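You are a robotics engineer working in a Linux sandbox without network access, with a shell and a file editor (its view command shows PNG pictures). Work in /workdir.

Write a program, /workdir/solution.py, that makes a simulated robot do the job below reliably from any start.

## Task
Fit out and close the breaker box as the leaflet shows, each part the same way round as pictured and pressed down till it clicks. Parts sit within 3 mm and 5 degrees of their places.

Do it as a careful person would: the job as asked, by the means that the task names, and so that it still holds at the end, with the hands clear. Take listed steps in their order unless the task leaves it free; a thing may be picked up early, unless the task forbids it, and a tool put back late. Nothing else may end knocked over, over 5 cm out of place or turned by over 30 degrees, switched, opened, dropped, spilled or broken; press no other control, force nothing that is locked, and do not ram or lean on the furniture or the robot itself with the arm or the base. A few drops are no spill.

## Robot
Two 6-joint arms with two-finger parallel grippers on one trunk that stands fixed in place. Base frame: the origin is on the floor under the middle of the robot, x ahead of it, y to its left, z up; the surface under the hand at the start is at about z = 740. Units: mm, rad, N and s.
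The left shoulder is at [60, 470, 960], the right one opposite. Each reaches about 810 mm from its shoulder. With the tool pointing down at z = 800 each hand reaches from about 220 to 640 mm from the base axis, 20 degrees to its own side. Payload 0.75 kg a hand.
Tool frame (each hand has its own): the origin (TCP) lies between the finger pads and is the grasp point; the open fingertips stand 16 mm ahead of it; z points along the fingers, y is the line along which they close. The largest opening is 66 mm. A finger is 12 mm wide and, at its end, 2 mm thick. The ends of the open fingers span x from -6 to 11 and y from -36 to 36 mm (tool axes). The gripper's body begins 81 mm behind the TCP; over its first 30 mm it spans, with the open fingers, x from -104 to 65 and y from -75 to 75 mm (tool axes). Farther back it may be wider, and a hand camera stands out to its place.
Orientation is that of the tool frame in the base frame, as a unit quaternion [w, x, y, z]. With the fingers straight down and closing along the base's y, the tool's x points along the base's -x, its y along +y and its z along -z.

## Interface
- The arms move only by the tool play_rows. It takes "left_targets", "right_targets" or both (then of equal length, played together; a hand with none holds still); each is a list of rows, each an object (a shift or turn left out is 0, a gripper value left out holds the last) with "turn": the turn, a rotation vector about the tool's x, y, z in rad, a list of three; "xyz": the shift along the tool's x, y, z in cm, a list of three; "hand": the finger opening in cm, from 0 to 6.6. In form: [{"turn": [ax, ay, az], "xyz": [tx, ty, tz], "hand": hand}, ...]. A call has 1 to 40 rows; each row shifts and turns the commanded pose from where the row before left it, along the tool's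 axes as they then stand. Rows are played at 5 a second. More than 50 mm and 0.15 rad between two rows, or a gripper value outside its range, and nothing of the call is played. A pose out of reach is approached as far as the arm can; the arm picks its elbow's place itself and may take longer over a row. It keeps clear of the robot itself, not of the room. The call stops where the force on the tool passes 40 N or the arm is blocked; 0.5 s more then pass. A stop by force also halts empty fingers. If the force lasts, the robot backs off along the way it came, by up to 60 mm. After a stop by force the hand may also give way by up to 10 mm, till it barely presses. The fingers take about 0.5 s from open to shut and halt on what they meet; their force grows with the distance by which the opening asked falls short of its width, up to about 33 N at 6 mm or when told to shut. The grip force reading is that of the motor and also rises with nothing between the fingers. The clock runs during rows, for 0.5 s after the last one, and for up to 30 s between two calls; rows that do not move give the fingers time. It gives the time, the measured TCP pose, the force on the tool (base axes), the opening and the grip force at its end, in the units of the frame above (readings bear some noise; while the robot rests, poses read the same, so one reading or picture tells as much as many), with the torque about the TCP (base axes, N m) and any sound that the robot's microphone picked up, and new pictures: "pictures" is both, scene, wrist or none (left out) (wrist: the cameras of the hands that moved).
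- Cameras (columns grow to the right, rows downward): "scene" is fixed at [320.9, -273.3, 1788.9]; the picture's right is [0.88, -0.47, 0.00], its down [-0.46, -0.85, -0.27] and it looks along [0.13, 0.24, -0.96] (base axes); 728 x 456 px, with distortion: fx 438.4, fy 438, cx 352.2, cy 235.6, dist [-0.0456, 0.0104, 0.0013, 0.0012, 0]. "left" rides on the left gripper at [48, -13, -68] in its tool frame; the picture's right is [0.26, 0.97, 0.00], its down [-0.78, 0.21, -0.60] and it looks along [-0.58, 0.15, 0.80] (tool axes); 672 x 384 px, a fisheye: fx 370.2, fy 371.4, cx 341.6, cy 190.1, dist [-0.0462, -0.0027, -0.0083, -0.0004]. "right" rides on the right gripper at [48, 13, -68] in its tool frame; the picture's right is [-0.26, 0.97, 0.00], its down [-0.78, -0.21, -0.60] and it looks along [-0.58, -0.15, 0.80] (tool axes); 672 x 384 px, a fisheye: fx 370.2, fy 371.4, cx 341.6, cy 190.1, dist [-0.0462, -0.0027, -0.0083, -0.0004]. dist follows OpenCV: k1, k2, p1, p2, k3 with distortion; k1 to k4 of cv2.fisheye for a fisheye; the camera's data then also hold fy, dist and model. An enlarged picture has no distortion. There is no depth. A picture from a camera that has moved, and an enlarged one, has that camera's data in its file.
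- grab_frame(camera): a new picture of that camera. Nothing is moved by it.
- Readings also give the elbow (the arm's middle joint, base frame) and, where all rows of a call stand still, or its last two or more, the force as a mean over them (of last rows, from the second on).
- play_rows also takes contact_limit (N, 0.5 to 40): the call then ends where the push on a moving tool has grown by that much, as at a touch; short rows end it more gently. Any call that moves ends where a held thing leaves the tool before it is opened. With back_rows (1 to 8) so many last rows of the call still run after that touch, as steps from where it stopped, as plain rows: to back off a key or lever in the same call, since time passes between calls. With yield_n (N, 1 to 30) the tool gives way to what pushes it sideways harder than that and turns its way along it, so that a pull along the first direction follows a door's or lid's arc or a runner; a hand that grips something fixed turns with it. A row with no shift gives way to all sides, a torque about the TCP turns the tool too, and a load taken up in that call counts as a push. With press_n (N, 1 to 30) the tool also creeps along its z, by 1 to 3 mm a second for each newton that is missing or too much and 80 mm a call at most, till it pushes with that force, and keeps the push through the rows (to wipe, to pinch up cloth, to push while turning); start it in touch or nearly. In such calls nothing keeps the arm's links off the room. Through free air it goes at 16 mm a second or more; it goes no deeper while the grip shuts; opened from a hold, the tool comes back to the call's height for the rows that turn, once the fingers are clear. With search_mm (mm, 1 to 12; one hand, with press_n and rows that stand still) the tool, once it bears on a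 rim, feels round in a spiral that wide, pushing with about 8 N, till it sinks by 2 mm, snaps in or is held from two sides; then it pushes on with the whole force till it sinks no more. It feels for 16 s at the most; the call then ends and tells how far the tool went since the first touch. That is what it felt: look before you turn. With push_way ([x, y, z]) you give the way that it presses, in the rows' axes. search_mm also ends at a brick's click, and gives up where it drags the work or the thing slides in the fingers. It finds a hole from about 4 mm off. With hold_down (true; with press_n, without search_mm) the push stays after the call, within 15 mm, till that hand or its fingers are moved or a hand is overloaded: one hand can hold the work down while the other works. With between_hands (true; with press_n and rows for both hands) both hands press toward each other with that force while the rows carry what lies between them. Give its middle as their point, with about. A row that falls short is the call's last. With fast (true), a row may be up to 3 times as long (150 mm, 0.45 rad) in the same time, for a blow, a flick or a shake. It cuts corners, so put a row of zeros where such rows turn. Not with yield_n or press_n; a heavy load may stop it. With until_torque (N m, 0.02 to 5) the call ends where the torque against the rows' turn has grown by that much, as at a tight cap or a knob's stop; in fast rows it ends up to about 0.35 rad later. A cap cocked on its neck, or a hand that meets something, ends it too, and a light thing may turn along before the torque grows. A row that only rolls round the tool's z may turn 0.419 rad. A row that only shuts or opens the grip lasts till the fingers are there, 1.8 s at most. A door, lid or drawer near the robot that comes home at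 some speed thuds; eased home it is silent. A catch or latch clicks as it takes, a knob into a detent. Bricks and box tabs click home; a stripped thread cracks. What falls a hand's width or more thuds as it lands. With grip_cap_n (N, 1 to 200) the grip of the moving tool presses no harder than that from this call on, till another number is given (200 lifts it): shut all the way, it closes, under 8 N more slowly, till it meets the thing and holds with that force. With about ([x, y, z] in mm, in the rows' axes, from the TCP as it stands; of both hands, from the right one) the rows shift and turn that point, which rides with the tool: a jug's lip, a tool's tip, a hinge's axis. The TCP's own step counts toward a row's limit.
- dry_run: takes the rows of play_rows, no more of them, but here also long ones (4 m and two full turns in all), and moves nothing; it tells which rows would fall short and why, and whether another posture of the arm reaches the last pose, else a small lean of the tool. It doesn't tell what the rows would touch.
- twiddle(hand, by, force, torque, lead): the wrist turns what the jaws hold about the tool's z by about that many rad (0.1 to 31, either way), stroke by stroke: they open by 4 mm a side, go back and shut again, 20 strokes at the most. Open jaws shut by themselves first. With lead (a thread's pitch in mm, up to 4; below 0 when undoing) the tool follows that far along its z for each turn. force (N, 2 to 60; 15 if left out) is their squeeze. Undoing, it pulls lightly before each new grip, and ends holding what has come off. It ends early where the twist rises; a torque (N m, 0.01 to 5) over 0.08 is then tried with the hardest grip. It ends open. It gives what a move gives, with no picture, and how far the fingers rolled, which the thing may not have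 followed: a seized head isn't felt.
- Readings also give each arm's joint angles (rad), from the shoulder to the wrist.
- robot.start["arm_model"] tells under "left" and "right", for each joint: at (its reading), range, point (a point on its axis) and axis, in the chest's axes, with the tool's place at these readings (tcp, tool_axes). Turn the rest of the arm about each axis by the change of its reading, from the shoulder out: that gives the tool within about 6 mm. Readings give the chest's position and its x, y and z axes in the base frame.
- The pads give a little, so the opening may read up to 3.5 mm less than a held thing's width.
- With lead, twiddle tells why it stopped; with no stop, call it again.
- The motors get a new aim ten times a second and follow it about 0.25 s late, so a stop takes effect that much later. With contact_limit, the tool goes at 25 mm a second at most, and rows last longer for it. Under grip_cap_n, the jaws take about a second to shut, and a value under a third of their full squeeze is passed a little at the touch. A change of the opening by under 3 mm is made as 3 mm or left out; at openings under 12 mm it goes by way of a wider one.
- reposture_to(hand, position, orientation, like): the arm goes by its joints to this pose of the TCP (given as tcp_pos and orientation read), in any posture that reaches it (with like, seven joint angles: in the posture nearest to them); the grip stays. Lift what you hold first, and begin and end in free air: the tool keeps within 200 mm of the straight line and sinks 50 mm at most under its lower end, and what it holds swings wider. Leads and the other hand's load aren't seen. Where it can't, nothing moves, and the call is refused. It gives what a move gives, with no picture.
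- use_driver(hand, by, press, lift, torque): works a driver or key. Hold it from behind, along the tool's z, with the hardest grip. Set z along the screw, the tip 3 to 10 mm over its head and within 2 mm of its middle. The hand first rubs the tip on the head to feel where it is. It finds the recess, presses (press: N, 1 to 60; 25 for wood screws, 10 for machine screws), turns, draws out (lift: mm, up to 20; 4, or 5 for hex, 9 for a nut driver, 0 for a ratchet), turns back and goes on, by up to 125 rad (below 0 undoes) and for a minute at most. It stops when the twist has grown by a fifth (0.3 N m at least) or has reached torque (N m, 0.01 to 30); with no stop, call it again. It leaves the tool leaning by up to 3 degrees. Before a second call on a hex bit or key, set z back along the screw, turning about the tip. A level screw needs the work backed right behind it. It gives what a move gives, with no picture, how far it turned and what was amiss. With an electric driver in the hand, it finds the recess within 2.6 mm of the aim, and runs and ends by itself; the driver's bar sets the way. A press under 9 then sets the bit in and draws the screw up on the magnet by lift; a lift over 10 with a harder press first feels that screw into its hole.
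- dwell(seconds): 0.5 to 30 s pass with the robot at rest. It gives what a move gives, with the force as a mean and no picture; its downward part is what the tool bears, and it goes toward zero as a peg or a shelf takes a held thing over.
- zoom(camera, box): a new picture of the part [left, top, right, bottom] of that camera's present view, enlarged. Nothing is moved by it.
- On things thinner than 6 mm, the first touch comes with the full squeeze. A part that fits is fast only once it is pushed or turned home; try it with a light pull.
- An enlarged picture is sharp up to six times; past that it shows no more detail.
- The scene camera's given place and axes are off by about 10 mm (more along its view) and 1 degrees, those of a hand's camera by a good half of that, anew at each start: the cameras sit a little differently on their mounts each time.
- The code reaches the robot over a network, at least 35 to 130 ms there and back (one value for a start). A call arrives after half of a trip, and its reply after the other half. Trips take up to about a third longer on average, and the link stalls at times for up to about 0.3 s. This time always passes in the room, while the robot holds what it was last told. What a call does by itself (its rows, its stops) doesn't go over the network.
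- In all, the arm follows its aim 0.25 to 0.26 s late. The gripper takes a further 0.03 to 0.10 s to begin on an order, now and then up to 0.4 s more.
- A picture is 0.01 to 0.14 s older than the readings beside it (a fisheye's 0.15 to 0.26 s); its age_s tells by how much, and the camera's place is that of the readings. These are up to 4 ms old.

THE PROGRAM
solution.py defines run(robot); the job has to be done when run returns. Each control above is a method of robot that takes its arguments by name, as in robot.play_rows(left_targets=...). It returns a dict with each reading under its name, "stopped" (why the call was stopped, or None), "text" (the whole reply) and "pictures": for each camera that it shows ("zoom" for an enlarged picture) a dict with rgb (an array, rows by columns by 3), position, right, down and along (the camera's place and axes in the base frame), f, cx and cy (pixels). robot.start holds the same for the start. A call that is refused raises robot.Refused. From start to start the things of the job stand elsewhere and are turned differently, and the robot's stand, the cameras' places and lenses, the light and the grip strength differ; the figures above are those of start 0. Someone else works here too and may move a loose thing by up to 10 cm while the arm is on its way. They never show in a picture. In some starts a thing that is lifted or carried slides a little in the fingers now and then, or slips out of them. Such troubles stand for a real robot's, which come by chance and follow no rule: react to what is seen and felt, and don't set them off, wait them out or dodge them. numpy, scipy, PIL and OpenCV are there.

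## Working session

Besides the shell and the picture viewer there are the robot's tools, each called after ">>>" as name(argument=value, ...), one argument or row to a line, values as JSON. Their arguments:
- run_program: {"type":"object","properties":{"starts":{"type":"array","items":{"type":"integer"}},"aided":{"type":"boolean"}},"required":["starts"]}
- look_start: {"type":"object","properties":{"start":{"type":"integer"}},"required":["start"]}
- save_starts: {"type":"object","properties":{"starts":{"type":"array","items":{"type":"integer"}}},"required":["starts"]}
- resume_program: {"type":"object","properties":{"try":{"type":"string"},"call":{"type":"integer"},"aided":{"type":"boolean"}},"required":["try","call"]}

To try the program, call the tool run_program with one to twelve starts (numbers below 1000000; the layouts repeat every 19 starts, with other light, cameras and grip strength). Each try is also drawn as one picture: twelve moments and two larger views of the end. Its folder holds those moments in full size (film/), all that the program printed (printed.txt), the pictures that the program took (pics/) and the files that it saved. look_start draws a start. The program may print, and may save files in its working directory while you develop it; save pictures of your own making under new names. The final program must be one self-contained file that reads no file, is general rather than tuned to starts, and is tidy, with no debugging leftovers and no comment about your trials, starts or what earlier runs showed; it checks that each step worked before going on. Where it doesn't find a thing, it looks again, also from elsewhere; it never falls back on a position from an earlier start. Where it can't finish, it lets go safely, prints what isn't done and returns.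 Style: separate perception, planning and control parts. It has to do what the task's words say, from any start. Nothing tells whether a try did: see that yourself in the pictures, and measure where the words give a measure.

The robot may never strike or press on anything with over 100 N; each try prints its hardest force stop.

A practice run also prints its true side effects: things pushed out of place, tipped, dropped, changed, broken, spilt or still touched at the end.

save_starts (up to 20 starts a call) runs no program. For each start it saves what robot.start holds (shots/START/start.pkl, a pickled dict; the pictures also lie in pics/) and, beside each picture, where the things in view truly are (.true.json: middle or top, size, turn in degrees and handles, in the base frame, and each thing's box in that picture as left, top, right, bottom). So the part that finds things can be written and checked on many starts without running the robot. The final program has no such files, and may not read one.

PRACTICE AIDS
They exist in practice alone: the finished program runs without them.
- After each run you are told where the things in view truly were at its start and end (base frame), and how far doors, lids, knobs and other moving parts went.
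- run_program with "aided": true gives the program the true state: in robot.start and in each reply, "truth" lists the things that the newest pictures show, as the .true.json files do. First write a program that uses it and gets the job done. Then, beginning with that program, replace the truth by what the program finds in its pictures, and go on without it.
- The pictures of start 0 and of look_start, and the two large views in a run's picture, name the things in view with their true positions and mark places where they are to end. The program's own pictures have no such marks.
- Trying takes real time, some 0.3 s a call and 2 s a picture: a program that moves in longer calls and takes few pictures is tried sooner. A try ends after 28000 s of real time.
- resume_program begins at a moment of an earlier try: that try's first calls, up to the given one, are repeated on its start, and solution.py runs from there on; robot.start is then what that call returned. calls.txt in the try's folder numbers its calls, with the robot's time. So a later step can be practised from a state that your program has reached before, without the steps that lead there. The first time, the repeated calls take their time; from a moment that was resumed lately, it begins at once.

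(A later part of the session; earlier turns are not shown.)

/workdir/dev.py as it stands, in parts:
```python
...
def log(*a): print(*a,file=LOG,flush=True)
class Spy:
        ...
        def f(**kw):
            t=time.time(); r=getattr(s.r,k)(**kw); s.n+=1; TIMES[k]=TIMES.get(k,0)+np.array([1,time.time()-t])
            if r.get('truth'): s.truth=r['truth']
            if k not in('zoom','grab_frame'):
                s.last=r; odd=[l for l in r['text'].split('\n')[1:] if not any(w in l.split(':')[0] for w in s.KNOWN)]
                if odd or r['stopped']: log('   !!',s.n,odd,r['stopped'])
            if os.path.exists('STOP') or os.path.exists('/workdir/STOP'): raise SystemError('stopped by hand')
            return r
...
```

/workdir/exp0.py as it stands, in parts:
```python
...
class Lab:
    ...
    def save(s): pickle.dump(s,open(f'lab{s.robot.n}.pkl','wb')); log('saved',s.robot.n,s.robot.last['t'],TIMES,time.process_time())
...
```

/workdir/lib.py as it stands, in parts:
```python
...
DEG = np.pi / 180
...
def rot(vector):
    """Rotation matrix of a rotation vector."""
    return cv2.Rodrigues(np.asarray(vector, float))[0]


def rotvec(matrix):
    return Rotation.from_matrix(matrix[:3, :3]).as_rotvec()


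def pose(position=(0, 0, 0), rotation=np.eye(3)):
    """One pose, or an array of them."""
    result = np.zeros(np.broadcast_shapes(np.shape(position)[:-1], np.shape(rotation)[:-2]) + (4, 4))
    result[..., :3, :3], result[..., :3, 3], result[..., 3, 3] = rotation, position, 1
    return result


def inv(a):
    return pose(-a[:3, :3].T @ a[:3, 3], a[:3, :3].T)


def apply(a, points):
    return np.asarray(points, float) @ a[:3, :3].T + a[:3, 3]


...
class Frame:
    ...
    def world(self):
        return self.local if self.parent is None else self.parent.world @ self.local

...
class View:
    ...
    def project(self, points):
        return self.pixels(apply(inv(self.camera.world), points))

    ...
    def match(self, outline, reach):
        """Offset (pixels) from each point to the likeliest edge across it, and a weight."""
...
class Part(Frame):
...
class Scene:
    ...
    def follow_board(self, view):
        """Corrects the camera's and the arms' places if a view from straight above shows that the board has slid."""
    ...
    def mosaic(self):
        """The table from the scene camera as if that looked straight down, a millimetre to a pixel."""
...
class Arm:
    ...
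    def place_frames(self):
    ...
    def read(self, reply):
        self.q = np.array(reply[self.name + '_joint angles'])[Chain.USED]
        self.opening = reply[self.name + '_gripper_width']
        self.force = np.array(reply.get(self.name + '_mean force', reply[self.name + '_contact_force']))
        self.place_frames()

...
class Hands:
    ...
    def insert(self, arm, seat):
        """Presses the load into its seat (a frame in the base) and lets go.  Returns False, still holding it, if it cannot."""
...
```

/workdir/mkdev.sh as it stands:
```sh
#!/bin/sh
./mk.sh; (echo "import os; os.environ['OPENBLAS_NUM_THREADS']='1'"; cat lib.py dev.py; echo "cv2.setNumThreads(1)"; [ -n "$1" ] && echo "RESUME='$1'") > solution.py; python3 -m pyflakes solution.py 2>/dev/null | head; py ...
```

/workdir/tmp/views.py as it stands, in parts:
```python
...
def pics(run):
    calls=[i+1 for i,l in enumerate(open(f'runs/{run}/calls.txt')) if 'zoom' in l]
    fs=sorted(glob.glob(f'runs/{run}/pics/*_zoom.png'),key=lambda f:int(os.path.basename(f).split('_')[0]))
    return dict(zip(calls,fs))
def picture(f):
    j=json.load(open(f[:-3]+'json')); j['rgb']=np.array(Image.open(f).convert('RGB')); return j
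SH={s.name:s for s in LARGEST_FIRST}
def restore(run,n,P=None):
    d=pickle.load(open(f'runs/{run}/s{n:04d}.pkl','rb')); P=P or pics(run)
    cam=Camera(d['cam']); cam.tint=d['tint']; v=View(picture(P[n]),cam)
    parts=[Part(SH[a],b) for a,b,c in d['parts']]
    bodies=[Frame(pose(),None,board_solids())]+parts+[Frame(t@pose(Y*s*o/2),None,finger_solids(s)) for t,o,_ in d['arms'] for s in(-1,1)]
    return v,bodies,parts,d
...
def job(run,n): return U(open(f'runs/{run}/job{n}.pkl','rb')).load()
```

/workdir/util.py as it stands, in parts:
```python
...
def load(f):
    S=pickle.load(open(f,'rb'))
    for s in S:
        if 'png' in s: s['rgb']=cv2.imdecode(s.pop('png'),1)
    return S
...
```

```bash
cd /workdir && cat > tmp/brd.py <<'EOF'
import sys; sys.path.insert(0,'/workdir')
import os; os.environ['OPENBLAS_NUM_THREADS']='1'
exec(open('tmp/views.py').read())
cv2.setNumThreads(1)
runs=[os.path.basename(r) for p in sys.argv[1:] for r in sorted(glob.glob(f'runs/{p}*'))]
rng=np.random.default_rng(1)
for run in runs:
    if 'start159' in run: continue
    P=pics(run); last=10
    n0=min(int(f.split('job')[1][:-4]) for f in glob.glob(f'runs/{run}/job*.pkl'))
    for l in open(f'runs/{run}/log.txt'):
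        if 'base?' in l: last=int(l.split()[0])
        m=re.match(r'(\d+) survey v(\d+)',l)
        if not m: continue
        for test in (0,1):
            j=job(run,n0); sc=j.scene; d=pickle.load(open(f'runs/{run}/s{int(m[2]):04d}.pkl','rb'))
            sc.parts=[Part(SH[a],b) for a,b,c in d['parts']][:1 if last==10 else 99]; sc.base=sc.parts[0]
            for a in sc.arms: a.q=a.home; a.place_frames()
            class R:
                n=last
                def zoom(s,**k): s.n+=1; return {'pictures':{'zoom':picture(P[s.n])}}
            sc.robot=R(); out=[]
            lib.trace=lambda *a: out.append(a)
            true=sc.camera.world
            if test:
                mv=pose(rng.normal(size=3)*(7,7,0),rot(Z*rng.normal()*0.8*DEG)); sc.camera.parent.local=mv@sc.camera.parent.local
            try: v=sc.mosaic()
            except KeyError: break
            b=sc.camera.world; sc.follow_board(v); a=out[0]; e=sc.camera.world@inv(true)
            print(run,m[1],'test',test,'%.2f %.2f'%a[1:3],a[3],'%.2f'%a[4],'MOVED' if not np.allclose(b,sc.camera.world) else 'kept','err',e[:3,3],'%.2f'%(rotvec(e)[2]/DEG),flush=True)
EOF
python3 - 050 045 < tmp/brd.py > tmp/brd.txt 2>&1; grep "test 0" tmp/brd.txt | cut -c1-90 | awk '{print}' | head -70; echo; grep "test 1" tmp/brd.txt | head -40; tail -3 tmp/brd.txt
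```

```text
050_start191 40 test 0 0.38 0.38 [-0.   -0.06 -0.  ] 0.00 kept err [ 0. -0.  0.] 0.00
050_start194 35 test 0 0.38 0.38 [-0.01  0.2  -0.02] -0.01 kept err [0. 0. 0.] 0.00
050_start194 421 test 0 0.47 0.47 [-0.    0.12 -0.01] -0.01 kept err [0. 0. 0.] 0.00
050_start195 36 test 0 0.33 0.33 [-0.02  0.11 -0.01] -0.01 kept err [ 0. -0. -0.] 0.00
050_start195 122 test 0 0.45 0.45 [-0.03  0.12 -0.01] -0.01 kept err [ 0. -0. -0.] 0.00
050_start195 145 test 0 0.45 0.44 [-0.03  0.12 -0.01] -0.01 kept err [ 0. -0. -0.] 0.00
050_start196 42 test 0 0.27 0.28 [-0.19  0.32  0.02] -0.01 kept err [-0.  0.  0.] 0.00
050_start196 713 test 0 0.30 0.47 [ 3.69 -0.47  0.02] 0.45 MOVED err [ 3.69 -0.47  0.02] 0
050_start196 797 test 0 0.24 0.46 [-0.19  2.17  0.03] 0.34 MOVED err [-0.19  2.17  0.03] 0
050_start196 822 test 0 0.24 0.46 [-0.2   2.17  0.03] 0.34 MOVED err [-0.2   2.17  0.03] 0
050_start197 38 test 0 0.40 0.41 [ 0.27 -0.09 -0.01] 0.04 kept err [ 0. -0. -0.] 0.00
050_start198 38 test 0 0.39 0.40 [ 0.29  0.09 -0.02] 0.03 kept err [-0. -0.  0.] 0.00
050_start198 727 test 0 0.48 0.48 [ 0.08  0.09 -0.01] -0.02 kept err [-0. -0.  0.] 0.00
050_start198 1101 test 0 0.50 0.51 [ 0.3  -0.23 -0.03] 0.03 kept err [-0. -0.  0.] 0.00
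050_start198 1235 test 0 0.49 0.50 [ 0.34 -0.25 -0.03] 0.02 kept err [-0. -0.  0.] 0.00
050_start198 1335 test 0 0.49 0.50 [ 0.32 -0.21 -0.03] 0.02 kept err [-0. -0.  0.] 0.00
050_start198 1470 test 0 0.49 0.50 [ 0.33 -0.22 -0.03] 0.02 kept err [-0. -0.  0.] 0.00
050_start198 1637 test 0 0.49 0.50 [ 0.33 -0.25 -0.03] 0.02 kept err [-0. -0.  0.] 0.00
050_start198 1666 test 0 0.49 0.50 [ 0.34 -0.25 -0.03] 0.02 kept err [-0. -0.  0.] 0.00
050_start198 1690 test 0 0.49 0.50 [ 0.33 -0.25 -0.03] 0.02 kept err [-0. -0.  0.] 0.00
050_start198 1716 test 0 0.49 0.50 [ 0.33 -0.25 -0.03] 0.02 kept err [-0. -0.  0.] 0.00
050_start198 1730 test 0 0.49 0.50 [ 0.33 -0.25 -0.03] 0.02 kept err [-0. -0.  0.] 0.00
050_start198 1791 test 0 0.49 0.50 [ 0.34 -0.25 -0.03] 0.02 kept err [-0. -0.  0.] 0.00
050_start199 40 test 0 0.45 0.45 [-0.03 -0.04 -0.  ] 0.00 kept err [ 0. -0. -0.] 0.00
050_start199 800 test 0 0.52 0.52 [-0.1 -0.  -0. ] -0.00 kept err [ 0. -0. -0.] 0.00
050_start200 38 test 0 0.34 0.35 [ 0.23 -0.04 -0.01] 0.02 kept err [ 0.  0. -0.] 0.00
050_start200 853 test 0 0.48 0.48 [ 0.11 -0.04 -0.01] -0.01 kept err [ 0.  0. -0.] 0.00
050_start201 36 test 0 0.36 0.36 [ 0.24  0.22 -0.01] 0.02 kept err [ 0.  0. -0.] 0.00
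050_start202 41 test 0 0.40 0.40 [ 0.14 -0.03 -0.  ] 0.01 kept err [0. 0. 0.] 0.00
050_start202 549 test 0 0.48 0.48 [ 0.05  0.09 -0.  ] -0.01 kept err [0. 0. 0.] 0.00
045_start1027 45 test 0 0.28 0.28 [-0.11  0.43  0.02] 0.00 kept err [ 0. -0.  0.] 0.00
045_start1027 786 test 0 0.45 0.45 [-0.15  0.09  0.02] -0.03 kept err [ 0. -0.  0.] 0.00
045_start1027 942 test 0 0.46 0.46 [-0.15  0.03  0.02] -0.03 kept err [ 0. -0.  0.] 0.00
045_start1044 47 test 0 0.30 0.31 [ 0.02 -0.05  0.  ] -0.02 kept err [ 0.  0. -0.] 0.00
045_start1106 38 test 0 0.36 0.36 [-0.1  -0.1   0.01] -0.00 kept err [0. 0. 0.] 0.00
045_start1139 40 test 0 0.33 0.33 [-0.11  0.04 -0.  ] 0.00 kept err [ 0. -0. -0.] 0.00
045_start181 33 test 0 0.38 0.38 [ 0.22 -0.03 -0.01] 0.04 kept err [-0. -0.  0.] 0.00
045_start181 78 test 0 0.47 0.47 [ 0.18 -0.01 -0.01] 0.03 kept err [-0. -0.  0.] 0.00
045_start182 32 test 0 0.33 0.33 [ 0.39  0.1  -0.01] 0.06 kept err [ 0. -0. -0.] 0.00
045_start182 231 test 0 0.40 0.41 [ 0.33  0.16 -0.01] 0.03 kept err [ 0. -0. -0.] 0.00
045_start182 438 test 0 0.39 0.40 [ 0.22  0.14 -0.01] 0.02 kept err [ 0. -0. -0.] 0.00
045_start183 43 test 0 0.40 0.41 [ 0.32 -0.11 -0.01] 0.05 kept err [-0. -0. -0.] 0.00
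045_start183 546 test 0 0.47 0.47 [ 0.18 -0.04 -0.  ] 0.01 kept err [-0. -0. -0.] 0.00

050_start191 40 test 1 0.09 0.39 [-2.33 -5.8  -0.  ] 1.04 MOVED err [-0.02 -0.01 -0.  ] -0.00
050_start194 35 test 1 0.05 0.39 [-6.38 -2.91 -0.02] -0.47 MOVED err [-0.02  0.16 -0.02] -0.00
050_start194 421 test 1 0.16 0.48 [-2.57 -1.95 -0.01] -0.45 MOVED err [-0.01  0.09 -0.01] -0.01
050_start195 36 test 1 0.13 0.34 [5.07 1.19 0.  ] -0.49 MOVED err [-0.1   0.09  0.  ] -0.01
050_start195 122 test 1 0.28 0.47 [-0.37  2.16  0.  ] 0.20 MOVED err [-0.09  0.11  0.  ] -0.01
050_start195 145 test 1 0.24 0.46 [-0.13  2.04  0.  ] -0.81 MOVED err [-0.1   0.11  0.  ] -0.00
050_start196 42 test 1 0.03 0.29 [18.55 13.72  0.03] 0.33 MOVED err [-0.35  0.39  0.03] -0.00
050_start196 713 test 1 0.20 0.46 [ 2.22 -2.08  0.02] 1.33 MOVED err [ 3.68 -0.52  0.02] 0.44
050_start196 797 test 1 0.08 0.47 [  2.34 -12.11   0.03] -0.20 MOVED err [-0.25  2.2   0.03] 0.34
050_start196 822 test 1 0.05 0.47 [ 3.31 13.71  0.03] 0.25 MOVED err [-0.23  2.16  0.03] 0.34
050_start197 38 test 1 0.06 0.42 [ 8.69  4.82 -0.  ] 0.80 MOVED err [ 0.17 -0.08 -0.  ] 0.04
050_start198 38 test 1 0.29 0.37 [ 0.91 -0.61 -0.02] 0.43 kept err [-0.69  0.67  0.  ] -0.41
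050_start198 727 test 1 0.07 0.49 [-4.09 -6.24 -0.01] 0.62 MOVED err [-0.    0.04 -0.01] -0.03
050_start198 1101 test 1 0.12 0.51 [-4.97  3.2  -0.03] 0.87 MOVED err [ 0.2  -0.23 -0.03] 0.01
050_start198 1235 test 1 0.23 0.51 [-6.08 -0.14 -0.03] 0.27 MOVED err [ 0.32 -0.25 -0.03] 0.02
050_start198 1335 test 1 0.21 0.51 [-0.1  -2.12 -0.02] 0.89 MOVED err [ 0.25 -0.21 -0.02] 0.01
050_start198 1470 test 1 0.23 0.51 [-1.05  3.07 -0.03] -0.60 MOVED err [ 0.31 -0.21 -0.03] 0.01
050_start198 1637 test 1 0.09 0.50 [11.86 -1.98 -0.03] 0.25 MOVED err [ 0.31 -0.25 -0.03] 0.01
050_start198 1666 test 1 0.05 0.51 [ 5.92 -5.58 -0.02] -0.70 MOVED err [ 0.31 -0.24 -0.02] 0.01
050_start198 1690 test 1 0.10 0.51 [ 2.65 10.13 -0.03] 0.37 MOVED err [ 0.3  -0.26 -0.03] 0.01
050_start198 1716 test 1 0.16 0.51 [-5.08 -1.69 -0.03] 0.97 MOVED err [ 0.33 -0.25 -0.03] 0.01
050_start198 1730 test 1 0.04 0.54 [-5.77 -5.   -0.03] 0.04 MOVED err [ 0.41 -0.23 -0.03] 0.03
050_start198 1791 test 1 0.09 0.51 [-2.79 -3.53 -0.03] -0.19 MOVED err [ 0.34 -0.26 -0.03] 0.02
050_start199 40 test 1 0.17 0.44 [ 0.59  1.8  -0.01] 1.80 MOVED err [-0.02 -0.04 -0.01] 0.00
050_start199 800 test 1 0.40 0.51 [ 0.92 -0.23 -0.  ] -0.26 kept err [-0.97  0.23 -0.  ] 0.27
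050_start200 38 test 1 0.08 0.35 [ 4.74 -6.07 -0.01] -0.51 MOVED err [ 0.24  0.01 -0.01] 0.03
050_start200 853 test 1 0.11 0.48 [-8.38 -2.89 -0.01] 1.19 MOVED err [ 0.1  -0.03 -0.01] -0.02
050_start201 36 test 1 0.10 0.36 [-12.22   0.95  -0.01] -0.12 MOVED err [ 0.05  0.14 -0.01] -0.00
050_start202 41 test 1 0.16 0.41 [ 1.31 -6.    0.  ] -0.01 MOVED err [-0.03 -0.03  0.  ] 0.00
050_start202 549 test 1 0.07 0.50 [ 4.99 -3.22 -0.  ] -0.53 MOVED err [ 0.01  0.11 -0.  ] 0.01
045_start1027 45 test 1 0.03 0.29 [-10.82  10.87   0.02] -0.50 MOVED err [-0.25  0.11  0.02] -0.00
045_start1027 786 test 1 0.05 0.45 [-17.99   7.25   0.03] -0.51 MOVED err [-0.22  0.08  0.03] -0.04
045_start1027 942 test 1 0.09 0.46 [5.68 3.53 0.03] -0.44 MOVED err [-0.23  0.03  0.03] -0.02
045_start1044 47 test 1 0.14 0.32 [ 2.76 -1.88  0.  ] 0.65 MOVED err [-0.1   0.04  0.  ] -0.03
045_start1106 38 test 1 0.09 0.34 [2.08 6.6  0.01] 0.90 MOVED err [-0.06 -0.09  0.01] -0.00
045_start1139 40 test 1 0.05 0.31 [  7.62 -10.13  -0.  ] 0.04 MOVED err [-0.04  0.06 -0.  ] -0.00
045_start181 33 test 1 0.13 0.37 [-3.39  2.89 -0.01] -0.30 MOVED err [ 0.17 -0.07 -0.01] 0.04
045_start181 78 test 1 0.11 0.46 [-1.9   8.07 -0.01] 0.51 MOVED err [ 0.15 -0.03 -0.01] 0.04
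045_start182 32 test 1 0.07 0.31 [ 7.92  6.25 -0.01] -1.24 MOVED err [ 0.39  0.11 -0.01] 0.06
045_start182 231 test 1 0.11 0.37 [ 8.46 -0.96 -0.01] 0.02 MOVED err [ 0.24  0.16 -0.01] 0.01
045_start183 43 test 1 0.06 0.41 [-4.66 -4.73 -0.01] -0.11 MOVED err [ 0.25 -0.09 -0.01] 0.06
045_start183 546 test 0 0.47 0.47 [ 0.18 -0.04 -0.  ] 0.01 kept err [-0. -0. -0.] 0.00
045_start183 546 test 1 0.20 0.49 [ 4.33  0.82 -0.  ] -0.05 MOVED err [ 0.18 -0.06 -0.  ] 0.03
```

```bash
cd /workdir && cp -r src bak/src051 && ./mkdev.sh && tail -3 solution.py && python3 t4.py 0 9 2>&1 | tail -3
```

```text
    except Exception: log(traceback.format_exc()); print('CRASH')
    log('END',TIMES)
cv2.setNumThreads(1)
0 ag 0.45 zooms 35 18s minfit 0.33  []
9 ag 0.34 zooms 37 19s minfit 0.28  []
```

>>> run_program(
  starts=[198,203,204,205,206,207,208,209,210,211],
  aided=true,
)

```text
start 198: the program ran to its end; ended at 1727 s after 1142 calls; force stops 0; side effects: none; picture: runs/051_start198/film.png
truly, at the start (base frame, mm): neutral bar middle [480.0, -135.0, 763.0], turned -90.0 degrees; earth bar middle [480.0, -230.0, 763.0], turned -90.0 degrees; cable entry middle [393.0, -86.0, 755.0], turned 0.0 degrees; cable entry middle [364.0, -27.0, 750.0], turned -66.0 degrees; red-lever main switch middle [686.0, 355.0, 766.0], turned -38.0 degrees; blue-lever safety switch middle [709.0, 270.0, 764.0], turned 0.0 degrees; orange-lever breaker middle [475.0, 350.0, 783.0], turned -90.0 degrees; black-lever breaker middle [475.0, 450.0, 783.0], turned -90.0 degrees; black-lever breaker middle [475.0, 300.0, 783.0], turned -90.0 degrees; green-lever breaker middle [475.0, 400.0, 783.0], turned -90.0 degrees; green-lever breaker middle [475.0, 250.0, 783.0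], turned -90.0 degrees; comb busbar middle [428.0, 70.0, 763.0], turned -90.0 degrees; front cover middle [610.0, -210.0, 778.0], turned -90.0 degrees; blanking plate middle [418.0, -255.0, 754.0], turned -90.0 degrees; blanking plate middle [400.0, -361.0, 749.0], turned 91.0 degrees; breaker box board middle [540.0, 70.0, 748.0], turned -90.0 degrees
truly, at the end (base frame, mm): neutral bar middle [655.0, 116.0, 766.0], turned -90.0 degrees; earth bar middle [655.0, 20.0, 766.0], turned -90.0 degrees; cable entry middle [521.0, 128.0, 763.0], turned 90.0 degrees; cable entry middle [521.0, 8.0, 763.0], turned 90.0 degrees; red-lever main switch middle [597.0, 149.0, 790.0], turned -90.0 degrees; blue-lever safety switch middle [597.0, 113.0, 790.0], turned -90.0 degrees; orange-lever breaker middle [597.0, 86.0, 790.0], turned -90.0 degrees; black-lever breaker middle [597.0, 68.0, 790.0], turned -90.0 degrees; black-lever breaker middle [597.0, 51.0, 789.0], turned -90.0 degrees; green-lever breaker middle [597.0, 14.0, 790.0], turned -90.0 degrees; green-lever breaker middle [597.0, 32.0, 790.0], turned -90.0 degrees; comb busbar middle [562.0, 59.0, 799.0], turned -89.0 degrees; front cover middle [597.0, 68.0, 802.0], turned -90.0 degrees; blanking plate middle [597.0, -4.0, 820.0], turned 90.0 degrees; blanking plate middle [597.0, -22.0, 820.0], turned -91.0 degrees; brown carton left bottom flap middle [433.0, -825.0, 748.0], turned to 0.0 degrees (shut 90.0, open 0.0)
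truly, parts that move: brown carton left bottom flap turns from 90 (shut) to 0 (open) degrees: 0 at the start, 0 to 0 on the way, 0 at the end
Setback: the fingers did not take hold as planned
The breaker box is fitted out and closed.

start 203: the program ran to its end; ended at 1680 s after 1102 calls; force stops 1, the hardest at 40 N; side effects: none; picture: runs/051_start203/film.png
truly, at the start (base frame, mm): neutral bar middle [430.0, -135.0, 763.0], turned -90.0 degrees; earth bar middle [427.0, -201.0, 754.0], turned -173.0 degrees; cable entry middle [368.0, -115.0, 757.0], turned -90.0 degrees; cable entry middle [310.0, -255.0, 747.0], turned 110.0 degrees; red-lever main switch middle [663.0, 376.0, 764.0], turned 0.0 degrees; blue-lever safety switch middle [676.0, 190.0, 762.0], turned 6.0 degrees; orange-lever breaker middle [425.0, 350.0, 783.0], turned -90.0 degrees; black-lever breaker middle [425.0, 450.0, 783.0], turned -90.0 degrees; black-lever breaker middle [425.0, 300.0, 783.0], turned -90.0 degrees; green-lever breaker middle [425.0, 400.0, 783.0], turned -90.0 degrees; green-lever breaker middle [425.0, 250.0, 783.0], turned -90.0 degrees; comb busbar middle [322.0, -129.0, 747.0], turned -89.0 degrees; front cover middle [560.0, -210.0, 778.0], turned -90.0 degrees; blanking plate middle [368.0, -255.0, 754.0], turned -90.0 degrees; blanking plate middle [368.0, -305.0, 754.0], turned -90.0 degrees; breaker box board middle [490.0, 70.0, 748.0], turned -90.0 degrees
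truly, at the end (base frame, mm): neutral bar middle [604.0, 117.0, 766.0], turned -89.0 degrees; earth bar middle [604.0, 21.0, 766.0], turned 90.0 degrees; cable entry middle [470.0, 129.0, 763.0], turned -90.0 degrees; cable entry middle [470.0, 9.0, 763.0], turned -90.0 degrees; red-lever main switch middle [546.0, 150.0, 790.0], turned -90.0 degrees; blue-lever safety switch middle [546.0, 114.0, 790.0], turned -90.0 degrees; orange-lever breaker middle [546.0, 87.0, 789.0], turned -90.0 degrees; black-lever breaker middle [546.0, 51.0, 790.0], turned -90.0 degrees; black-lever breaker middle [546.0, 69.0, 789.0], turned -90.0 degrees; green-lever breaker middle [546.0, 15.0, 790.0], turned -90.0 degrees; green-lever breaker middle [546.0, 33.0, 790.0], turned -90.0 degrees; comb busbar middle [511.0, 60.0, 799.0], turned -90.0 degrees; front cover middle [546.0, 69.0, 802.0], turned -90.0 degrees; blanking plate middle [546.0, -3.0, 820.0], turned 90.0 degrees; blanking plate middle [546.0, -21.0, 820.0], turned 90.0 degrees; brown carton left bottom flap middle [383.0, -825.0, 748.0], turned to 0.0 degrees (shut 90.0, open 0.0)
truly, parts that move: brown carton left bottom flap turns from 90 (shut) to 0 (open) degrees: 0 at the start, 0 to 0 on the way, 0 at the end
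Setback: the earth bar is not where it was
Setback: the left arm was stopped: stopped in row 8 (left hand): the held thing left the tool; the commanded pose is now the measured one
Setback: the left arm was stopped: stopped in row 6 (left hand): the held thing left the tool; the commanded pose is now the measured one
Setback: the busbar is not where it was
The breaker box is fitted out and closed.

start 204: the program ran to its end; ended at 1373 s after 942 calls; force stops 0; side effects: none; picture: runs/051_start204/film.png
truly, at the start (base frame, mm): neutral bar middle [380.0, -235.0, 763.0], turned -90.0 degrees; earth bar middle [328.0, -182.0, 754.0], turned -9.0 degrees; cable entry middle [282.0, -81.0, 755.0], turned -51.0 degrees; cable entry middle [318.0, -280.0, 757.0], turned -90.0 degrees; red-lever main switch middle [578.0, 316.0, 766.0], turned 21.0 degrees; blue-lever safety switch middle [588.0, 162.0, 766.0], turned 7.0 degrees; orange-lever breaker middle [375.0, 250.0, 783.0], turned -90.0 degrees; black-lever breaker middle [375.0, 350.0, 783.0], turned -90.0 degrees; black-lever breaker middle [375.0, 200.0, 783.0], turned -90.0 degrees; green-lever breaker middle [375.0, 300.0, 783.0], turned -90.0 degrees; green-lever breaker middle [375.0, 150.0, 783.0], turned -90.0 degrees; comb busbar middle [328.0, -30.0, 763.0], turned -90.0 degrees; front cover middle [510.0, -310.0, 778.0], turned -90.0 degrees; blanking plate middle [318.0, -355.0, 754.0], turned -90.0 degrees; blanking plate middle [343.0, -425.0, 754.0], turned 134.0 degrees; breaker box board middle [440.0, -30.0, 748.0], turned -90.0 degrees
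truly, at the end (base frame, mm): neutral bar middle [553.0, 18.0, 766.0], turned -89.0 degrees; earth bar middle [553.0, -78.0, 766.0], turned 89.0 degrees; cable entry middle [418.0, -90.0, 763.0], turned 90.0 degrees; cable entry middle [418.0, 30.0, 763.0], turned -90.0 degrees; red-lever main switch middle [495.0, 51.0, 790.0], turned -90.0 degrees; blue-lever safety switch middle [495.0, 15.0, 790.0], turned -91.0 degrees; orange-lever breaker middle [495.0, -12.0, 790.0], turned -91.0 degrees; black-lever breaker middle [495.0, -48.0, 790.0], turned -90.0 degrees; black-lever breaker middle [495.0, -30.0, 790.0], turned -91.0 degrees; green-lever breaker middle [495.0, -84.0, 790.0], turned -90.0 degrees; green-lever breaker middle [495.0, -66.0, 790.0], turned -90.0 degrees; comb busbar middle [459.0, -39.0, 799.0], turned -90.0 degrees; front cover middle [495.0, -30.0, 802.0], turned -90.0 degrees; blanking plate middle [495.0, -120.0, 820.0], turned 90.0 degrees; blanking plate middle [495.0, -102.0, 820.0], turned 90.0 degrees; red tape gun middle [454.0, -731.0, 769.0], turned 10.0 degrees
The breaker box is fitted out and closed.

start 205: the program ran to its end; ended at 1754 s after 1155 calls; force stops 1, the hardest at 40 N; side effects: none; picture: runs/051_start205/film.png
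truly, at the start (base frame, mm): neutral bar middle [430.0, -185.0, 763.0], turned -90.0 degrees; earth bar middle [394.0, -244.0, 754.0], turned 7.0 degrees; cable entry middle [368.0, -165.0, 757.0], turned -90.0 degrees; cable entry middle [319.0, -247.0, 752.0], turned 39.0 degrees; red-lever main switch middle [658.0, 354.0, 764.0], turned 0.0 degrees; blue-lever safety switch middle [565.0, 235.0, 783.0], turned -90.0 degrees; orange-lever breaker middle [425.0, 300.0, 783.0], turned -90.0 degrees; black-lever breaker middle [425.0, 400.0, 783.0], turned -90.0 degrees; black-lever breaker middle [425.0, 250.0, 783.0], turned -90.0 degrees; green-lever breaker middle [425.0, 350.0, 783.0], turned -90.0 degrees; green-lever breaker middle [425.0, 200.0, 783.0], turned -90.0 degrees; comb busbar middle [378.0, 20.0, 763.0], turned -90.0 degrees; front cover middle [560.0, -260.0, 778.0], turned -90.0 degrees; blanking plate middle [368.0, -305.0, 754.0], turned -90.0 degrees; blanking plate middle [319.0, -402.0, 746.0], turned 8.0 degrees; breaker box board middle [490.0, 20.0, 748.0], turned -90.0 degrees
truly, at the end (base frame, mm): neutral bar middle [604.0, 67.0, 766.0], turned -89.0 degrees; earth bar middle [604.0, -29.0, 766.0], turned 91.0 degrees; cable entry middle [470.0, 79.0, 763.0], turned -90.0 degrees; cable entry middle [470.0, -41.0, 763.0], turned 90.0 degrees; red-lever main switch middle [546.0, 100.0, 790.0], turned -89.0 degrees; blue-lever safety switch middle [546.0, 64.0, 790.0], turned -90.0 degrees; orange-lever breaker middle [546.0, 37.0, 790.0], turned -90.0 degrees; black-lever breaker middle [546.0, 1.0, 790.0], turned -90.0 degrees; black-lever breaker middle [546.0, 19.0, 790.0], turned -90.0 degrees; green-lever breaker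 middle [546.0, -35.0, 790.0], turned -90.0 degrees; green-lever breaker middle [546.0, -17.0, 789.0], turned -89.0 degrees; comb busbar middle [510.0, 10.0, 799.0], turned -90.0 degrees; front cover middle [546.0, 19.0, 802.0], turned -90.0 degrees; blanking plate middle [546.0, -71.0, 820.0], turned 90.0 degrees; blanking plate middle [546.0, -53.0, 820.0], turned -90.0 degrees; blue work t-shirt middle [523.0, 613.0, 788.0], its own corners (two of the hem, then the upper outer ends) [[514.0, 707.0, 747.0], [542.0, 603.0, 746.0], [393.0, 693.0, 756.0], [582.0, 682.0, 745.0]], the middle of its top edge [490.0, 502.0, 748.0], 12% lying open
truly, parts that move: brown carton left bottom flap turns from 90 (shut) to 0 (open) degrees: 0 at the start, 0 to 0 on the way, 0 at the end
Setback: the cable entry is not where it was
Setback: the blanking plate is not where it was
The breaker box is fitted out and closed.

start 206: the program ran to its end; ended at 1865 s after 1245 calls; force stops 0; side effects: none; picture: runs/051_start206/film.png
truly, at the start (base frame, mm): neutral bar middle [530.0, -135.0, 763.0], turned -90.0 degrees; earth bar middle [530.0, -230.0, 763.0], turned -90.0 degrees; cable entry middle [438.0, -98.0, 755.0], turned -36.0 degrees; cable entry middle [468.0, -180.0, 757.0], turned -90.0 degrees; red-lever main switch middle [738.0, 381.0, 766.0], turned -4.0 degrees; blue-lever safety switch middle [738.0, 293.0, 766.0], turned 12.0 degrees; orange-lever breaker middle [525.0, 350.0, 783.0], turned -90.0 degrees; black-lever breaker middle [525.0, 450.0, 783.0], turned -90.0 degrees; black-lever breaker middle [525.0, 300.0, 783.0], turned -90.0 degrees; green-lever breaker middle [525.0, 400.0, 783.0], turned -90.0 degrees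; green-lever breaker middle [525.0, 250.0, 783.0], turned -90.0 degrees; comb busbar middle [478.0, 70.0, 763.0], turned -90.0 degrees; front cover middle [660.0, -210.0, 778.0], turned -90.0 degrees; blanking plate middle [468.0, -255.0, 754.0], turned -90.0 degrees; blanking plate middle [488.0, -343.0, 753.0], turned -65.0 degrees; laundry tub middle [600.0, 655.0, 775.0], turned 180.0 degrees
truly, at the end (base frame, mm): cable entry middle [570.0, 9.0, 763.0], turned 90.0 degrees; cable entry middle [570.0, 129.0, 763.0], turned -90.0 degrees; red-lever main switch middle [647.0, 150.0, 790.0], turned -90.0 degrees; blue-lever safety switch middle [647.0, 114.0, 790.0], turned -90.0 degrees; orange-lever breaker middle [647.0, 87.0, 790.0], turned -90.0 degrees; black-lever breaker middle [647.0, 51.0, 790.0], turned -90.0 degrees; black-lever breaker middle [647.0, 69.0, 789.0], turned -89.0 degrees; green-lever breaker middle [647.0, 15.0, 790.0], turned -90.0 degrees; green-lever breaker middle [647.0, 33.0, 790.0], turned -90.0 degrees; front cover middle [647.0, 69.0, 802.0], turned -90.0 degrees; blanking plate middle [647.0, -21.0, 820.0], turned -91.0 degrees; blanking plate middle [647.0, -3.0, 820.0], turned 89.0 degrees; brown carton left bottom flap middle [483.0, -825.0, 748.0], turned to 0.0 degrees (shut 90.0, open 0.0); brown carton front bottom flap middle [479.0, -860.0, 742.0], turned to 0.0 degrees (shut 90.0, open 0.0)
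truly, parts that move: brown carton left bottom flap turns from 90 (shut) to 0 (open) degrees: 0 at the start, 0 to 0 on the way, 0 at the end; brown carton front bottom flap turns from 90 (shut) to 0 (open) degrees: 0 at the start, 0 to 0 on the way, 0 at the end
The breaker box is fitted out and closed.

start 207: the program ran to its end; ended at 1727 s after 1147 calls; force stops 0; side effects: none; picture: runs/051_start207/film.png
truly, at the start (base frame, mm): neutral bar middle [369.0, -163.0, 750.0], turned -83.0 degrees; earth bar middle [480.0, -230.0, 763.0], turned -90.0 degrees; cable entry middle [365.0, -98.0, 751.0], turned -164.0 degrees; cable entry middle [418.0, -180.0, 757.0], turned -90.0 degrees; red-lever main switch middle [669.0, 374.0, 766.0], turned 50.0 degrees; blue-lever safety switch middle [722.0, 274.0, 763.0], turned 0.0 degrees; orange-lever breaker middle [475.0, 350.0, 783.0], turned -90.0 degrees; black-lever breaker middle [475.0, 450.0, 783.0], turned -90.0 degrees; black-lever breaker middle [475.0, 300.0, 783.0], turned -90.0 degrees; green-lever breaker middle [475.0, 400.0, 783.0], turned -90.0 degrees; green-lever breaker middle [475.0, 250.0, 783.0], turned -90.0 degrees; comb busbar middle [428.0, 70.0, 763.0], turned -90.0 degrees; front cover middle [610.0, -210.0, 778.0], turned -90.0 degrees; blanking plate middle [418.0, -255.0, 754.0], turned -90.0 degrees; blanking plate middle [424.0, -349.0, 750.0], turned 85.0 degrees; breaker box board middle [540.0, 70.0, 748.0], turned -90.0 degrees
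truly, at the end (base frame, mm): neutral bar middle [655.0, 117.0, 766.0], turned -90.0 degrees; earth bar middle [655.0, 21.0, 766.0], turned 91.0 degrees; cable entry middle [521.0, 9.0, 763.0], turned 90.0 degrees; cable entry middle [521.0, 129.0, 763.0], turned -90.0 degrees; red-lever main switch middle [597.0, 150.0, 790.0], turned -90.0 degrees; blue-lever safety switch middle [597.0, 114.0, 790.0], turned -90.0 degrees; orange-lever breaker middle [597.0, 87.0, 790.0], turned -90.0 degrees; black-lever breaker middle [597.0, 51.0, 790.0], turned -90.0 degrees; black-lever breaker middle [597.0, 69.0, 790.0], turned -90.0 degrees; green-lever breaker middle [597.0, 15.0, 790.0], turned -90.0 degrees; green-lever breaker middle [597.0, 33.0, 790.0], turned -89.0 degrees; comb busbar middle [562.0, 60.0, 799.0], turned -90.0 degrees; front cover middle [597.0, 69.0, 802.0], turned -90.0 degrees; blanking plate middle [597.0, -3.0, 820.0], turned 90.0 degrees; blanking plate middle [597.0, -21.0, 820.0], turned -90.0 degrees; brown carton left bottom flap middle [433.0, -825.0, 748.0], turned to 0.0 degrees (shut 90.0, open 0.0)
truly, parts that move: brown carton left bottom flap turns from 90 (shut) to 0 (open) degrees: 0 at the start, 0 to 0 on the way, 0 at the end
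Setback: the cable entry is not where it was
The breaker box is fitted out and closed.

start 208: the program ran to its end; ended at 2001 s after 1293 calls; force stops 1, the hardest at 40 N; side effects: none; picture: runs/051_start208/film.png
truly, at the start (base frame, mm): neutral bar middle [430.0, -185.0, 763.0], turned -90.0 degrees; earth bar middle [430.0, -280.0, 763.0], turned -90.0 degrees; cable entry middle [379.0, -141.0, 755.0], turned 128.0 degrees; cable entry middle [316.0, -141.0, 752.0], turned -36.0 degrees; red-lever main switch middle [588.0, 307.0, 766.0], turned -94.0 degrees; blue-lever safety switch middle [565.0, 235.0, 783.0], turned -90.0 degrees; orange-lever breaker middle [425.0, 300.0, 783.0], turned -90.0 degrees; black-lever breaker middle [425.0, 400.0, 783.0], turned -90.0 degrees; black-lever breaker middle [425.0, 250.0, 783.0], turned -90.0 degrees; green-lever breaker middle [425.0, 350.0, 783.0], turned -90.0 degrees; green-lever breaker middle [425.0, 200.0, 783.0], turned -90.0 degrees; comb busbar middle [378.0, 20.0, 763.0], turned -90.0 degrees; front cover middle [560.0, -260.0, 778.0], turned -90.0 degrees; blanking plate middle [368.0, -305.0, 754.0], turned -90.0 degrees; blanking plate middle [396.0, -392.0, 754.0], turned 20.0 degrees; breaker box board middle [490.0, 20.0, 748.0], turned -90.0 degrees
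truly, at the end (base frame, mm): neutral bar middle [604.0, 68.0, 766.0], turned -90.0 degrees; earth bar middle [604.0, -28.0, 766.0], turned -90.0 degrees; cable entry middle [470.0, 80.0, 763.0], turned 91.0 degrees; cable entry middle [470.0, -40.0, 763.0], turned 90.0 degrees; red-lever main switch middle [546.0, 101.0, 790.0], turned -90.0 degrees; blue-lever safety switch middle [546.0, 65.0, 789.0], turned -89.0 degrees; orange-lever breaker middle [546.0, 38.0, 789.0], turned -89.0 degrees; black-lever breaker middle [546.0, 2.0, 790.0], turned -90.0 degrees; black-lever breaker middle [546.0, 20.0, 790.0], turned -90.0 degrees; green-lever breaker middle [546.0, -16.0, 790.0], turned -90.0 degrees; green-lever breaker middle [546.0, -34.0, 790.0], turned -90.0 degrees; comb busbar middle [511.0, 11.0, 799.0], turned -90.0 degrees; front cover middle [546.0, 20.0, 802.0], turned -90.0 degrees; blanking plate middle [546.0, -52.0, 820.0], turned 90.0 degrees; blanking plate middle [546.0, -70.0, 820.0], turned -91.0 degrees; brown carton left bottom flap middle [383.0, -875.0, 748.0], turned to 0.0 degrees (shut 90.0, open 0.0)
truly, parts that move: brown carton left bottom flap turns from 90 (shut) to 0 (open) degrees: 0 at the start, 0 to 0 on the way, 0 at the end
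Setback: the right arm was stopped: stopped in row 5 (right hand): the held thing left the tool; the commanded pose is now the measured one
The breaker box is fitted out and closed.

start 209: the program ran to its end; ended at 1668 s after 1213 calls; force stops 0; side effects: none; picture: runs/051_start209/film.png
truly, at the start (base frame, mm): neutral bar middle [430.0, -235.0, 763.0], turned -90.0 degrees; earth bar middle [430.0, -330.0, 763.0], turned -90.0 degrees; cable entry middle [353.0, -189.0, 755.0], turned -87.0 degrees; cable entry middle [368.0, -280.0, 757.0], turned -90.0 degrees; red-lever main switch middle [662.0, 293.0, 764.0], turned 0.0 degrees; blue-lever safety switch middle [642.0, 190.0, 766.0], turned 5.0 degrees; orange-lever breaker middle [425.0, 250.0, 783.0], turned -90.0 degrees; black-lever breaker middle [425.0, 350.0, 783.0], turned -90.0 degrees; black-lever breaker middle [425.0, 200.0, 783.0], turned -90.0 degrees; green-lever breaker middle [425.0, 300.0, 783.0], turned -90.0 degrees; green-lever breaker middle [425.0, 150.0, 783.0], turned -90.0 degrees; comb busbar middle [389.0, -89.0, 755.0], turned 6.0 degrees; front cover middle [560.0, -310.0, 778.0], turned -90.0 degrees; blanking plate middle [434.0, -187.0, 754.0], turned 91.0 degrees; blanking plate middle [368.0, -405.0, 754.0], turned -90.0 degrees; breaker box board middle [490.0, -30.0, 748.0], turned -90.0 degrees
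truly, at the end (base frame, mm): neutral bar middle [603.0, 20.0, 766.0], turned -91.0 degrees; earth bar middle [601.0, -76.0, 766.0], turned 89.0 degrees; cable entry middle [467.0, -87.0, 763.0], turned 90.0 degrees; cable entry middle [468.0, 33.0, 763.0], turned -90.0 degrees; red-lever main switch middle [545.0, 53.0, 790.0], turned -91.0 degrees; blue-lever safety switch middle [545.0, 17.0, 789.0], turned -91.0 degrees; orange-lever breaker middle [544.0, -10.0, 789.0], turned -90.0 degrees; black-lever breaker middle [544.0, -46.0, 790.0], turned -91.0 degrees; black-lever breaker middle [544.0, -28.0, 790.0], turned -90.0 degrees; green-lever breaker middle [543.0, -82.0, 789.0], turned -91.0 degrees; green-lever breaker middle [544.0, -64.0, 790.0], turned -90.0 degrees; comb busbar middle [508.0, -36.0, 799.0], turned -90.0 degrees; front cover middle [544.0, -28.0, 802.0], turned -91.0 degrees; blanking plate middle [543.0, -118.0, 820.0], turned 90.0 degrees; blanking plate middle [543.0, -100.0, 820.0], turned 89.0 degrees; brown carton left bottom flap middle [383.0, -925.0, 748.0], turned to 0.0 degrees (shut 90.0, open 0.0)
truly, parts that move: brown carton left bottom flap turns from 90 (shut) to 0 (open) degrees: 0 at the start, 0 to 0 on the way, 0 at the end
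The breaker box is fitted out and closed.

start 210: the program ran to its end; ended at 1752 s after 1118 calls; force stops 1, the hardest at 40 N; side effects: none; picture: runs/051_start210/film.png
truly, at the start (base frame, mm): neutral bar middle [480.0, -185.0, 763.0], turned -90.0 degrees; earth bar middle [480.0, -280.0, 763.0], turned -90.0 degrees; cable entry middle [418.0, -165.0, 757.0], turned -90.0 degrees; cable entry middle [375.0, -41.0, 753.0], turned -163.0 degrees; red-lever main switch middle [615.0, 365.0, 783.0], turned -90.0 degrees; blue-lever safety switch middle [667.0, 286.0, 766.0], turned 29.0 degrees; orange-lever breaker middle [475.0, 300.0, 783.0], turned -90.0 degrees; black-lever breaker middle [475.0, 400.0, 783.0], turned -90.0 degrees; black-lever breaker middle [475.0, 250.0, 783.0], turned -90.0 degrees; green-lever breaker middle [475.0, 350.0, 783.0], turned -90.0 degrees; green-lever breaker middle [475.0, 200.0, 783.0], turned -90.0 degrees; comb busbar middle [428.0, 20.0, 763.0], turned -90.0 degrees; front cover middle [610.0, -260.0, 778.0], turned -90.0 degrees; blanking plate middle [367.0, -291.0, 746.0], turned 173.0 degrees; blanking plate middle [401.0, -365.0, 754.0], turned 41.0 degrees; breaker box board middle [540.0, 20.0, 748.0], turned -90.0 degrees
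truly, at the end (base frame, mm): neutral bar middle [654.0, 67.0, 766.0], turned -91.0 degrees; earth bar middle [654.0, -29.0, 766.0], turned -90.0 degrees; cable entry middle [520.0, 79.0, 763.0], turned -90.0 degrees; cable entry middle [520.0, -41.0, 763.0], turned -90.0 degrees; red-lever main switch middle [596.0, 100.0, 790.0], turned -90.0 degrees; blue-lever safety switch middle [596.0, 64.0, 790.0], turned -90.0 degrees; orange-lever breaker middle [596.0, 37.0, 789.0], turned -89.0 degrees; black-lever breaker middle [596.0, 19.0, 790.0], turned -90.0 degrees; black-lever breaker middle [596.0, 1.0, 789.0], turned -91.0 degrees; green-lever breaker middle [596.0, -17.0, 790.0], turned -91.0 degrees; green-lever breaker middle [596.0, -35.0, 790.0], turned -91.0 degrees; comb busbar middle [561.0, 10.0, 799.0], turned -90.0 degrees; front cover middle [596.0, 19.0, 802.0], turned -90.0 degrees; blanking plate middle [596.0, -71.0, 820.0], turned -90.0 degrees; blanking plate middle [596.0, -53.0, 820.0], turned -90.0 degrees; brown carton left bottom flap middle [433.0, -875.0, 748.0], turned to 0.0 degrees (shut 90.0, open 0.0)
truly, parts that move: brown carton left bottom flap turns from 90 (shut) to 0 (open) degrees: 0 at the start, 0 to 0 on the way, 0 at the end
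The breaker box is fitted out and closed.

start 211: the program ran to its end; ended at 1272 s after 859 calls; force stops 0; side effects: none; picture: runs/051_start211/film.png
truly, at the start (base frame, mm): neutral bar middle [331.0, -188.0, 754.0], turned -26.0 degrees; earth bar middle [380.0, -330.0, 763.0], turned -90.0 degrees; cable entry middle [343.0, -301.0, 755.0], turned 138.0 degrees; cable entry middle [286.0, -302.0, 755.0], turned 13.0 degrees; red-lever main switch middle [515.0, 315.0, 783.0], turned -90.0 degrees; blue-lever safety switch middle [612.0, 195.0, 764.0], turned 0.0 degrees; orange-lever breaker middle [375.0, 250.0, 783.0], turned -90.0 degrees; black-lever breaker middle [375.0, 350.0, 783.0], turned -90.0 degrees; black-lever breaker middle [375.0, 200.0, 783.0], turned -90.0 degrees; green-lever breaker middle [375.0, 300.0, 783.0], turned -90.0 degrees; green-lever breaker middle [375.0, 150.0, 783.0], turned -90.0 degrees; comb busbar middle [329.0, -30.0, 763.0], turned -90.0 degrees; front cover middle [510.0, -310.0, 778.0], turned -90.0 degrees; blanking plate middle [318.0, -355.0, 754.0], turned -90.0 degrees; blanking plate middle [349.0, -422.0, 754.0], turned -172.0 degrees; breaker box board middle [440.0, -30.0, 748.0], turned -90.0 degrees
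truly, at the end (base frame, mm): neutral bar middle [552.0, 17.0, 766.0], turned 90.0 degrees; earth bar middle [552.0, -79.0, 766.0], turned 90.0 degrees; cable entry middle [418.0, -90.0, 763.0], turned -90.0 degrees; cable entry middle [418.0, 30.0, 763.0], turned 90.0 degrees; red-lever main switch middle [494.0, 50.0, 790.0], turned -90.0 degrees; blue-lever safety switch middle [494.0, 14.0, 790.0], turned -90.0 degrees; orange-lever breaker middle [494.0, -13.0, 790.0], turned -90.0 degrees; black-lever breaker middle [494.0, -49.0, 790.0], turned -90.0 degrees; black-lever breaker middle [494.0, -30.0, 789.0], turned -90.0 degrees; green-lever breaker middle [494.0, -85.0, 790.0], turned -90.0 degrees; green-lever breaker middle [494.0, -67.0, 790.0], turned -90.0 degrees; comb busbar middle [459.0, -40.0, 799.0], turned -90.0 degrees; front cover middle [494.0, -31.0, 802.0], turned -90.0 degrees; blanking plate middle [494.0, -121.0, 820.0], turned 90.0 degrees; blanking plate middle [494.0, -103.0, 820.0], turned 91.0 degrees; blue work t-shirt middle [472.0, 563.0, 788.0], its own corners (two of the hem, then the upper outer ends) [[464.0, 658.0, 748.0], [491.0, 553.0, 746.0], [343.0, 643.0, 756.0], [532.0, 633.0, 745.0]], the middle of its top edge [440.0, 452.0, 748.0], 12% lying open
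Setback: the left arm was stopped: stopped in row 32 (left hand): the held thing left the tool; the commanded pose is now the measured one
The breaker box is fitted out and closed.
```

```bash
cd /workdir; grep -E "FLIPPED|CRASH" runs/051*/log.txt | cut -c1-200; grep -B2 -A1 "passed its limit" runs/051*/log.txt | cut -c1-150; python3 - <<'EOF'
import sys; sys.path.insert(0,'/workdir')
exec(open('tmp/views.py').read())
ims=[]
for run in ['051_start203','051_start204','051_start205','051_start207','051_start211','051_start209']:
    P=pics(run); k=0
    for l in open(f'runs/{run}/log.txt'):
        m=re.match(r'(\d+)\s+(lying) <(earth b|neutral)\s+\[([^\]]*)\].*? v(\d+)',l)
        if not m: continue
        v,bodies,parts,d=restore(run,int(m[5]),P)
        mid=np.array([float(x) for x in m[4].split()]); u=v.project(mid); r=38*v.f/apply(inv(v.camera.world),mid)[2]
        ims.append(cv2.resize(cv2.getRectSubPix(v.rgb,(int(2*r),int(2*r)),tuple(u)),(250,250))[::-1,::-1])
ims=ims[:24]+[ims[0]*0]*(24-len(ims))
Image.fromarray(np.vstack([np.hstack(ims[i:i+6]) for i in range(0,24,6)])).save('tmp/m.png')
EOF
```

```text
runs/051_start203/log.txt-1082 at grasp [-0.7  0.8 -0.5] [-4.5  4.3  3.3]
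runs/051_start203/log.txt-1083 gripped 8.00 7.50 [ 0.1 -0.1 -0.3]
runs/051_start203/log.txt:   !! 1084 ['stopped in row 20 (left hand): the force on the tool passed its limit at 40 N (the readings are from after the 
runs/051_start203/log.txt-1084   haul [0. 0. 0.] [-33.7  -0.7   1.5] [ 15.5 -11.1  -0.4] 7.50
--
runs/051_start205/log.txt-1139 at grasp [ 0.2  0.3 -0.1] [-3.8  5.7  3. ]
runs/051_start205/log.txt-1140 gripped 8.00 7.50 [-1.1  0.2 -1.4]
runs/051_start205/log.txt:   !! 1141 ['stopped in row 16 (left hand): the force on the tool passed its limit at 40 N (the readings are from after the 
runs/051_start205/log.txt-1141   haul [0. 0. 0.] [-50.9  -0.6   1.4] [ 8.2 -6.5  0.4] 7.50
--
runs/051_start208/log.txt-1272 at grasp [ 1.1 -0.   1. ] [-2.8  2.9  0.1]
runs/051_start208/log.txt-1273 gripped 8.00 7.40 [ 0.  -1.1  0.9]
runs/051_start208/log.txt:   !! 1274 ['stopped in row 12 (left hand): the force on the tool passed its limit at 40 N (the readings are from after the 
runs/051_start208/log.txt-1274   haul [0. 0. 0.] [-32.4  -2.7   1.2] [ 9.2 -7.2  2.2] 7.40
--
runs/051_start210/log.txt-1104 at grasp [ 0.2  0.5 -0.4] [ 0.6  0.6 -0.5]
runs/051_start210/log.txt-1105 gripped 8.00 7.60 [-0.8  0.1 -0.8]
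runs/051_start210/log.txt:   !! 1106 ['stopped in row 18 (left hand): the force on the tool passed its limit at 40 N (the readings are from after the 
runs/051_start210/log.txt-1106   haul [0. 0. 0.] [-36.   -0.1   2.1] [15.8 -9.1  0.2] 7.60
```

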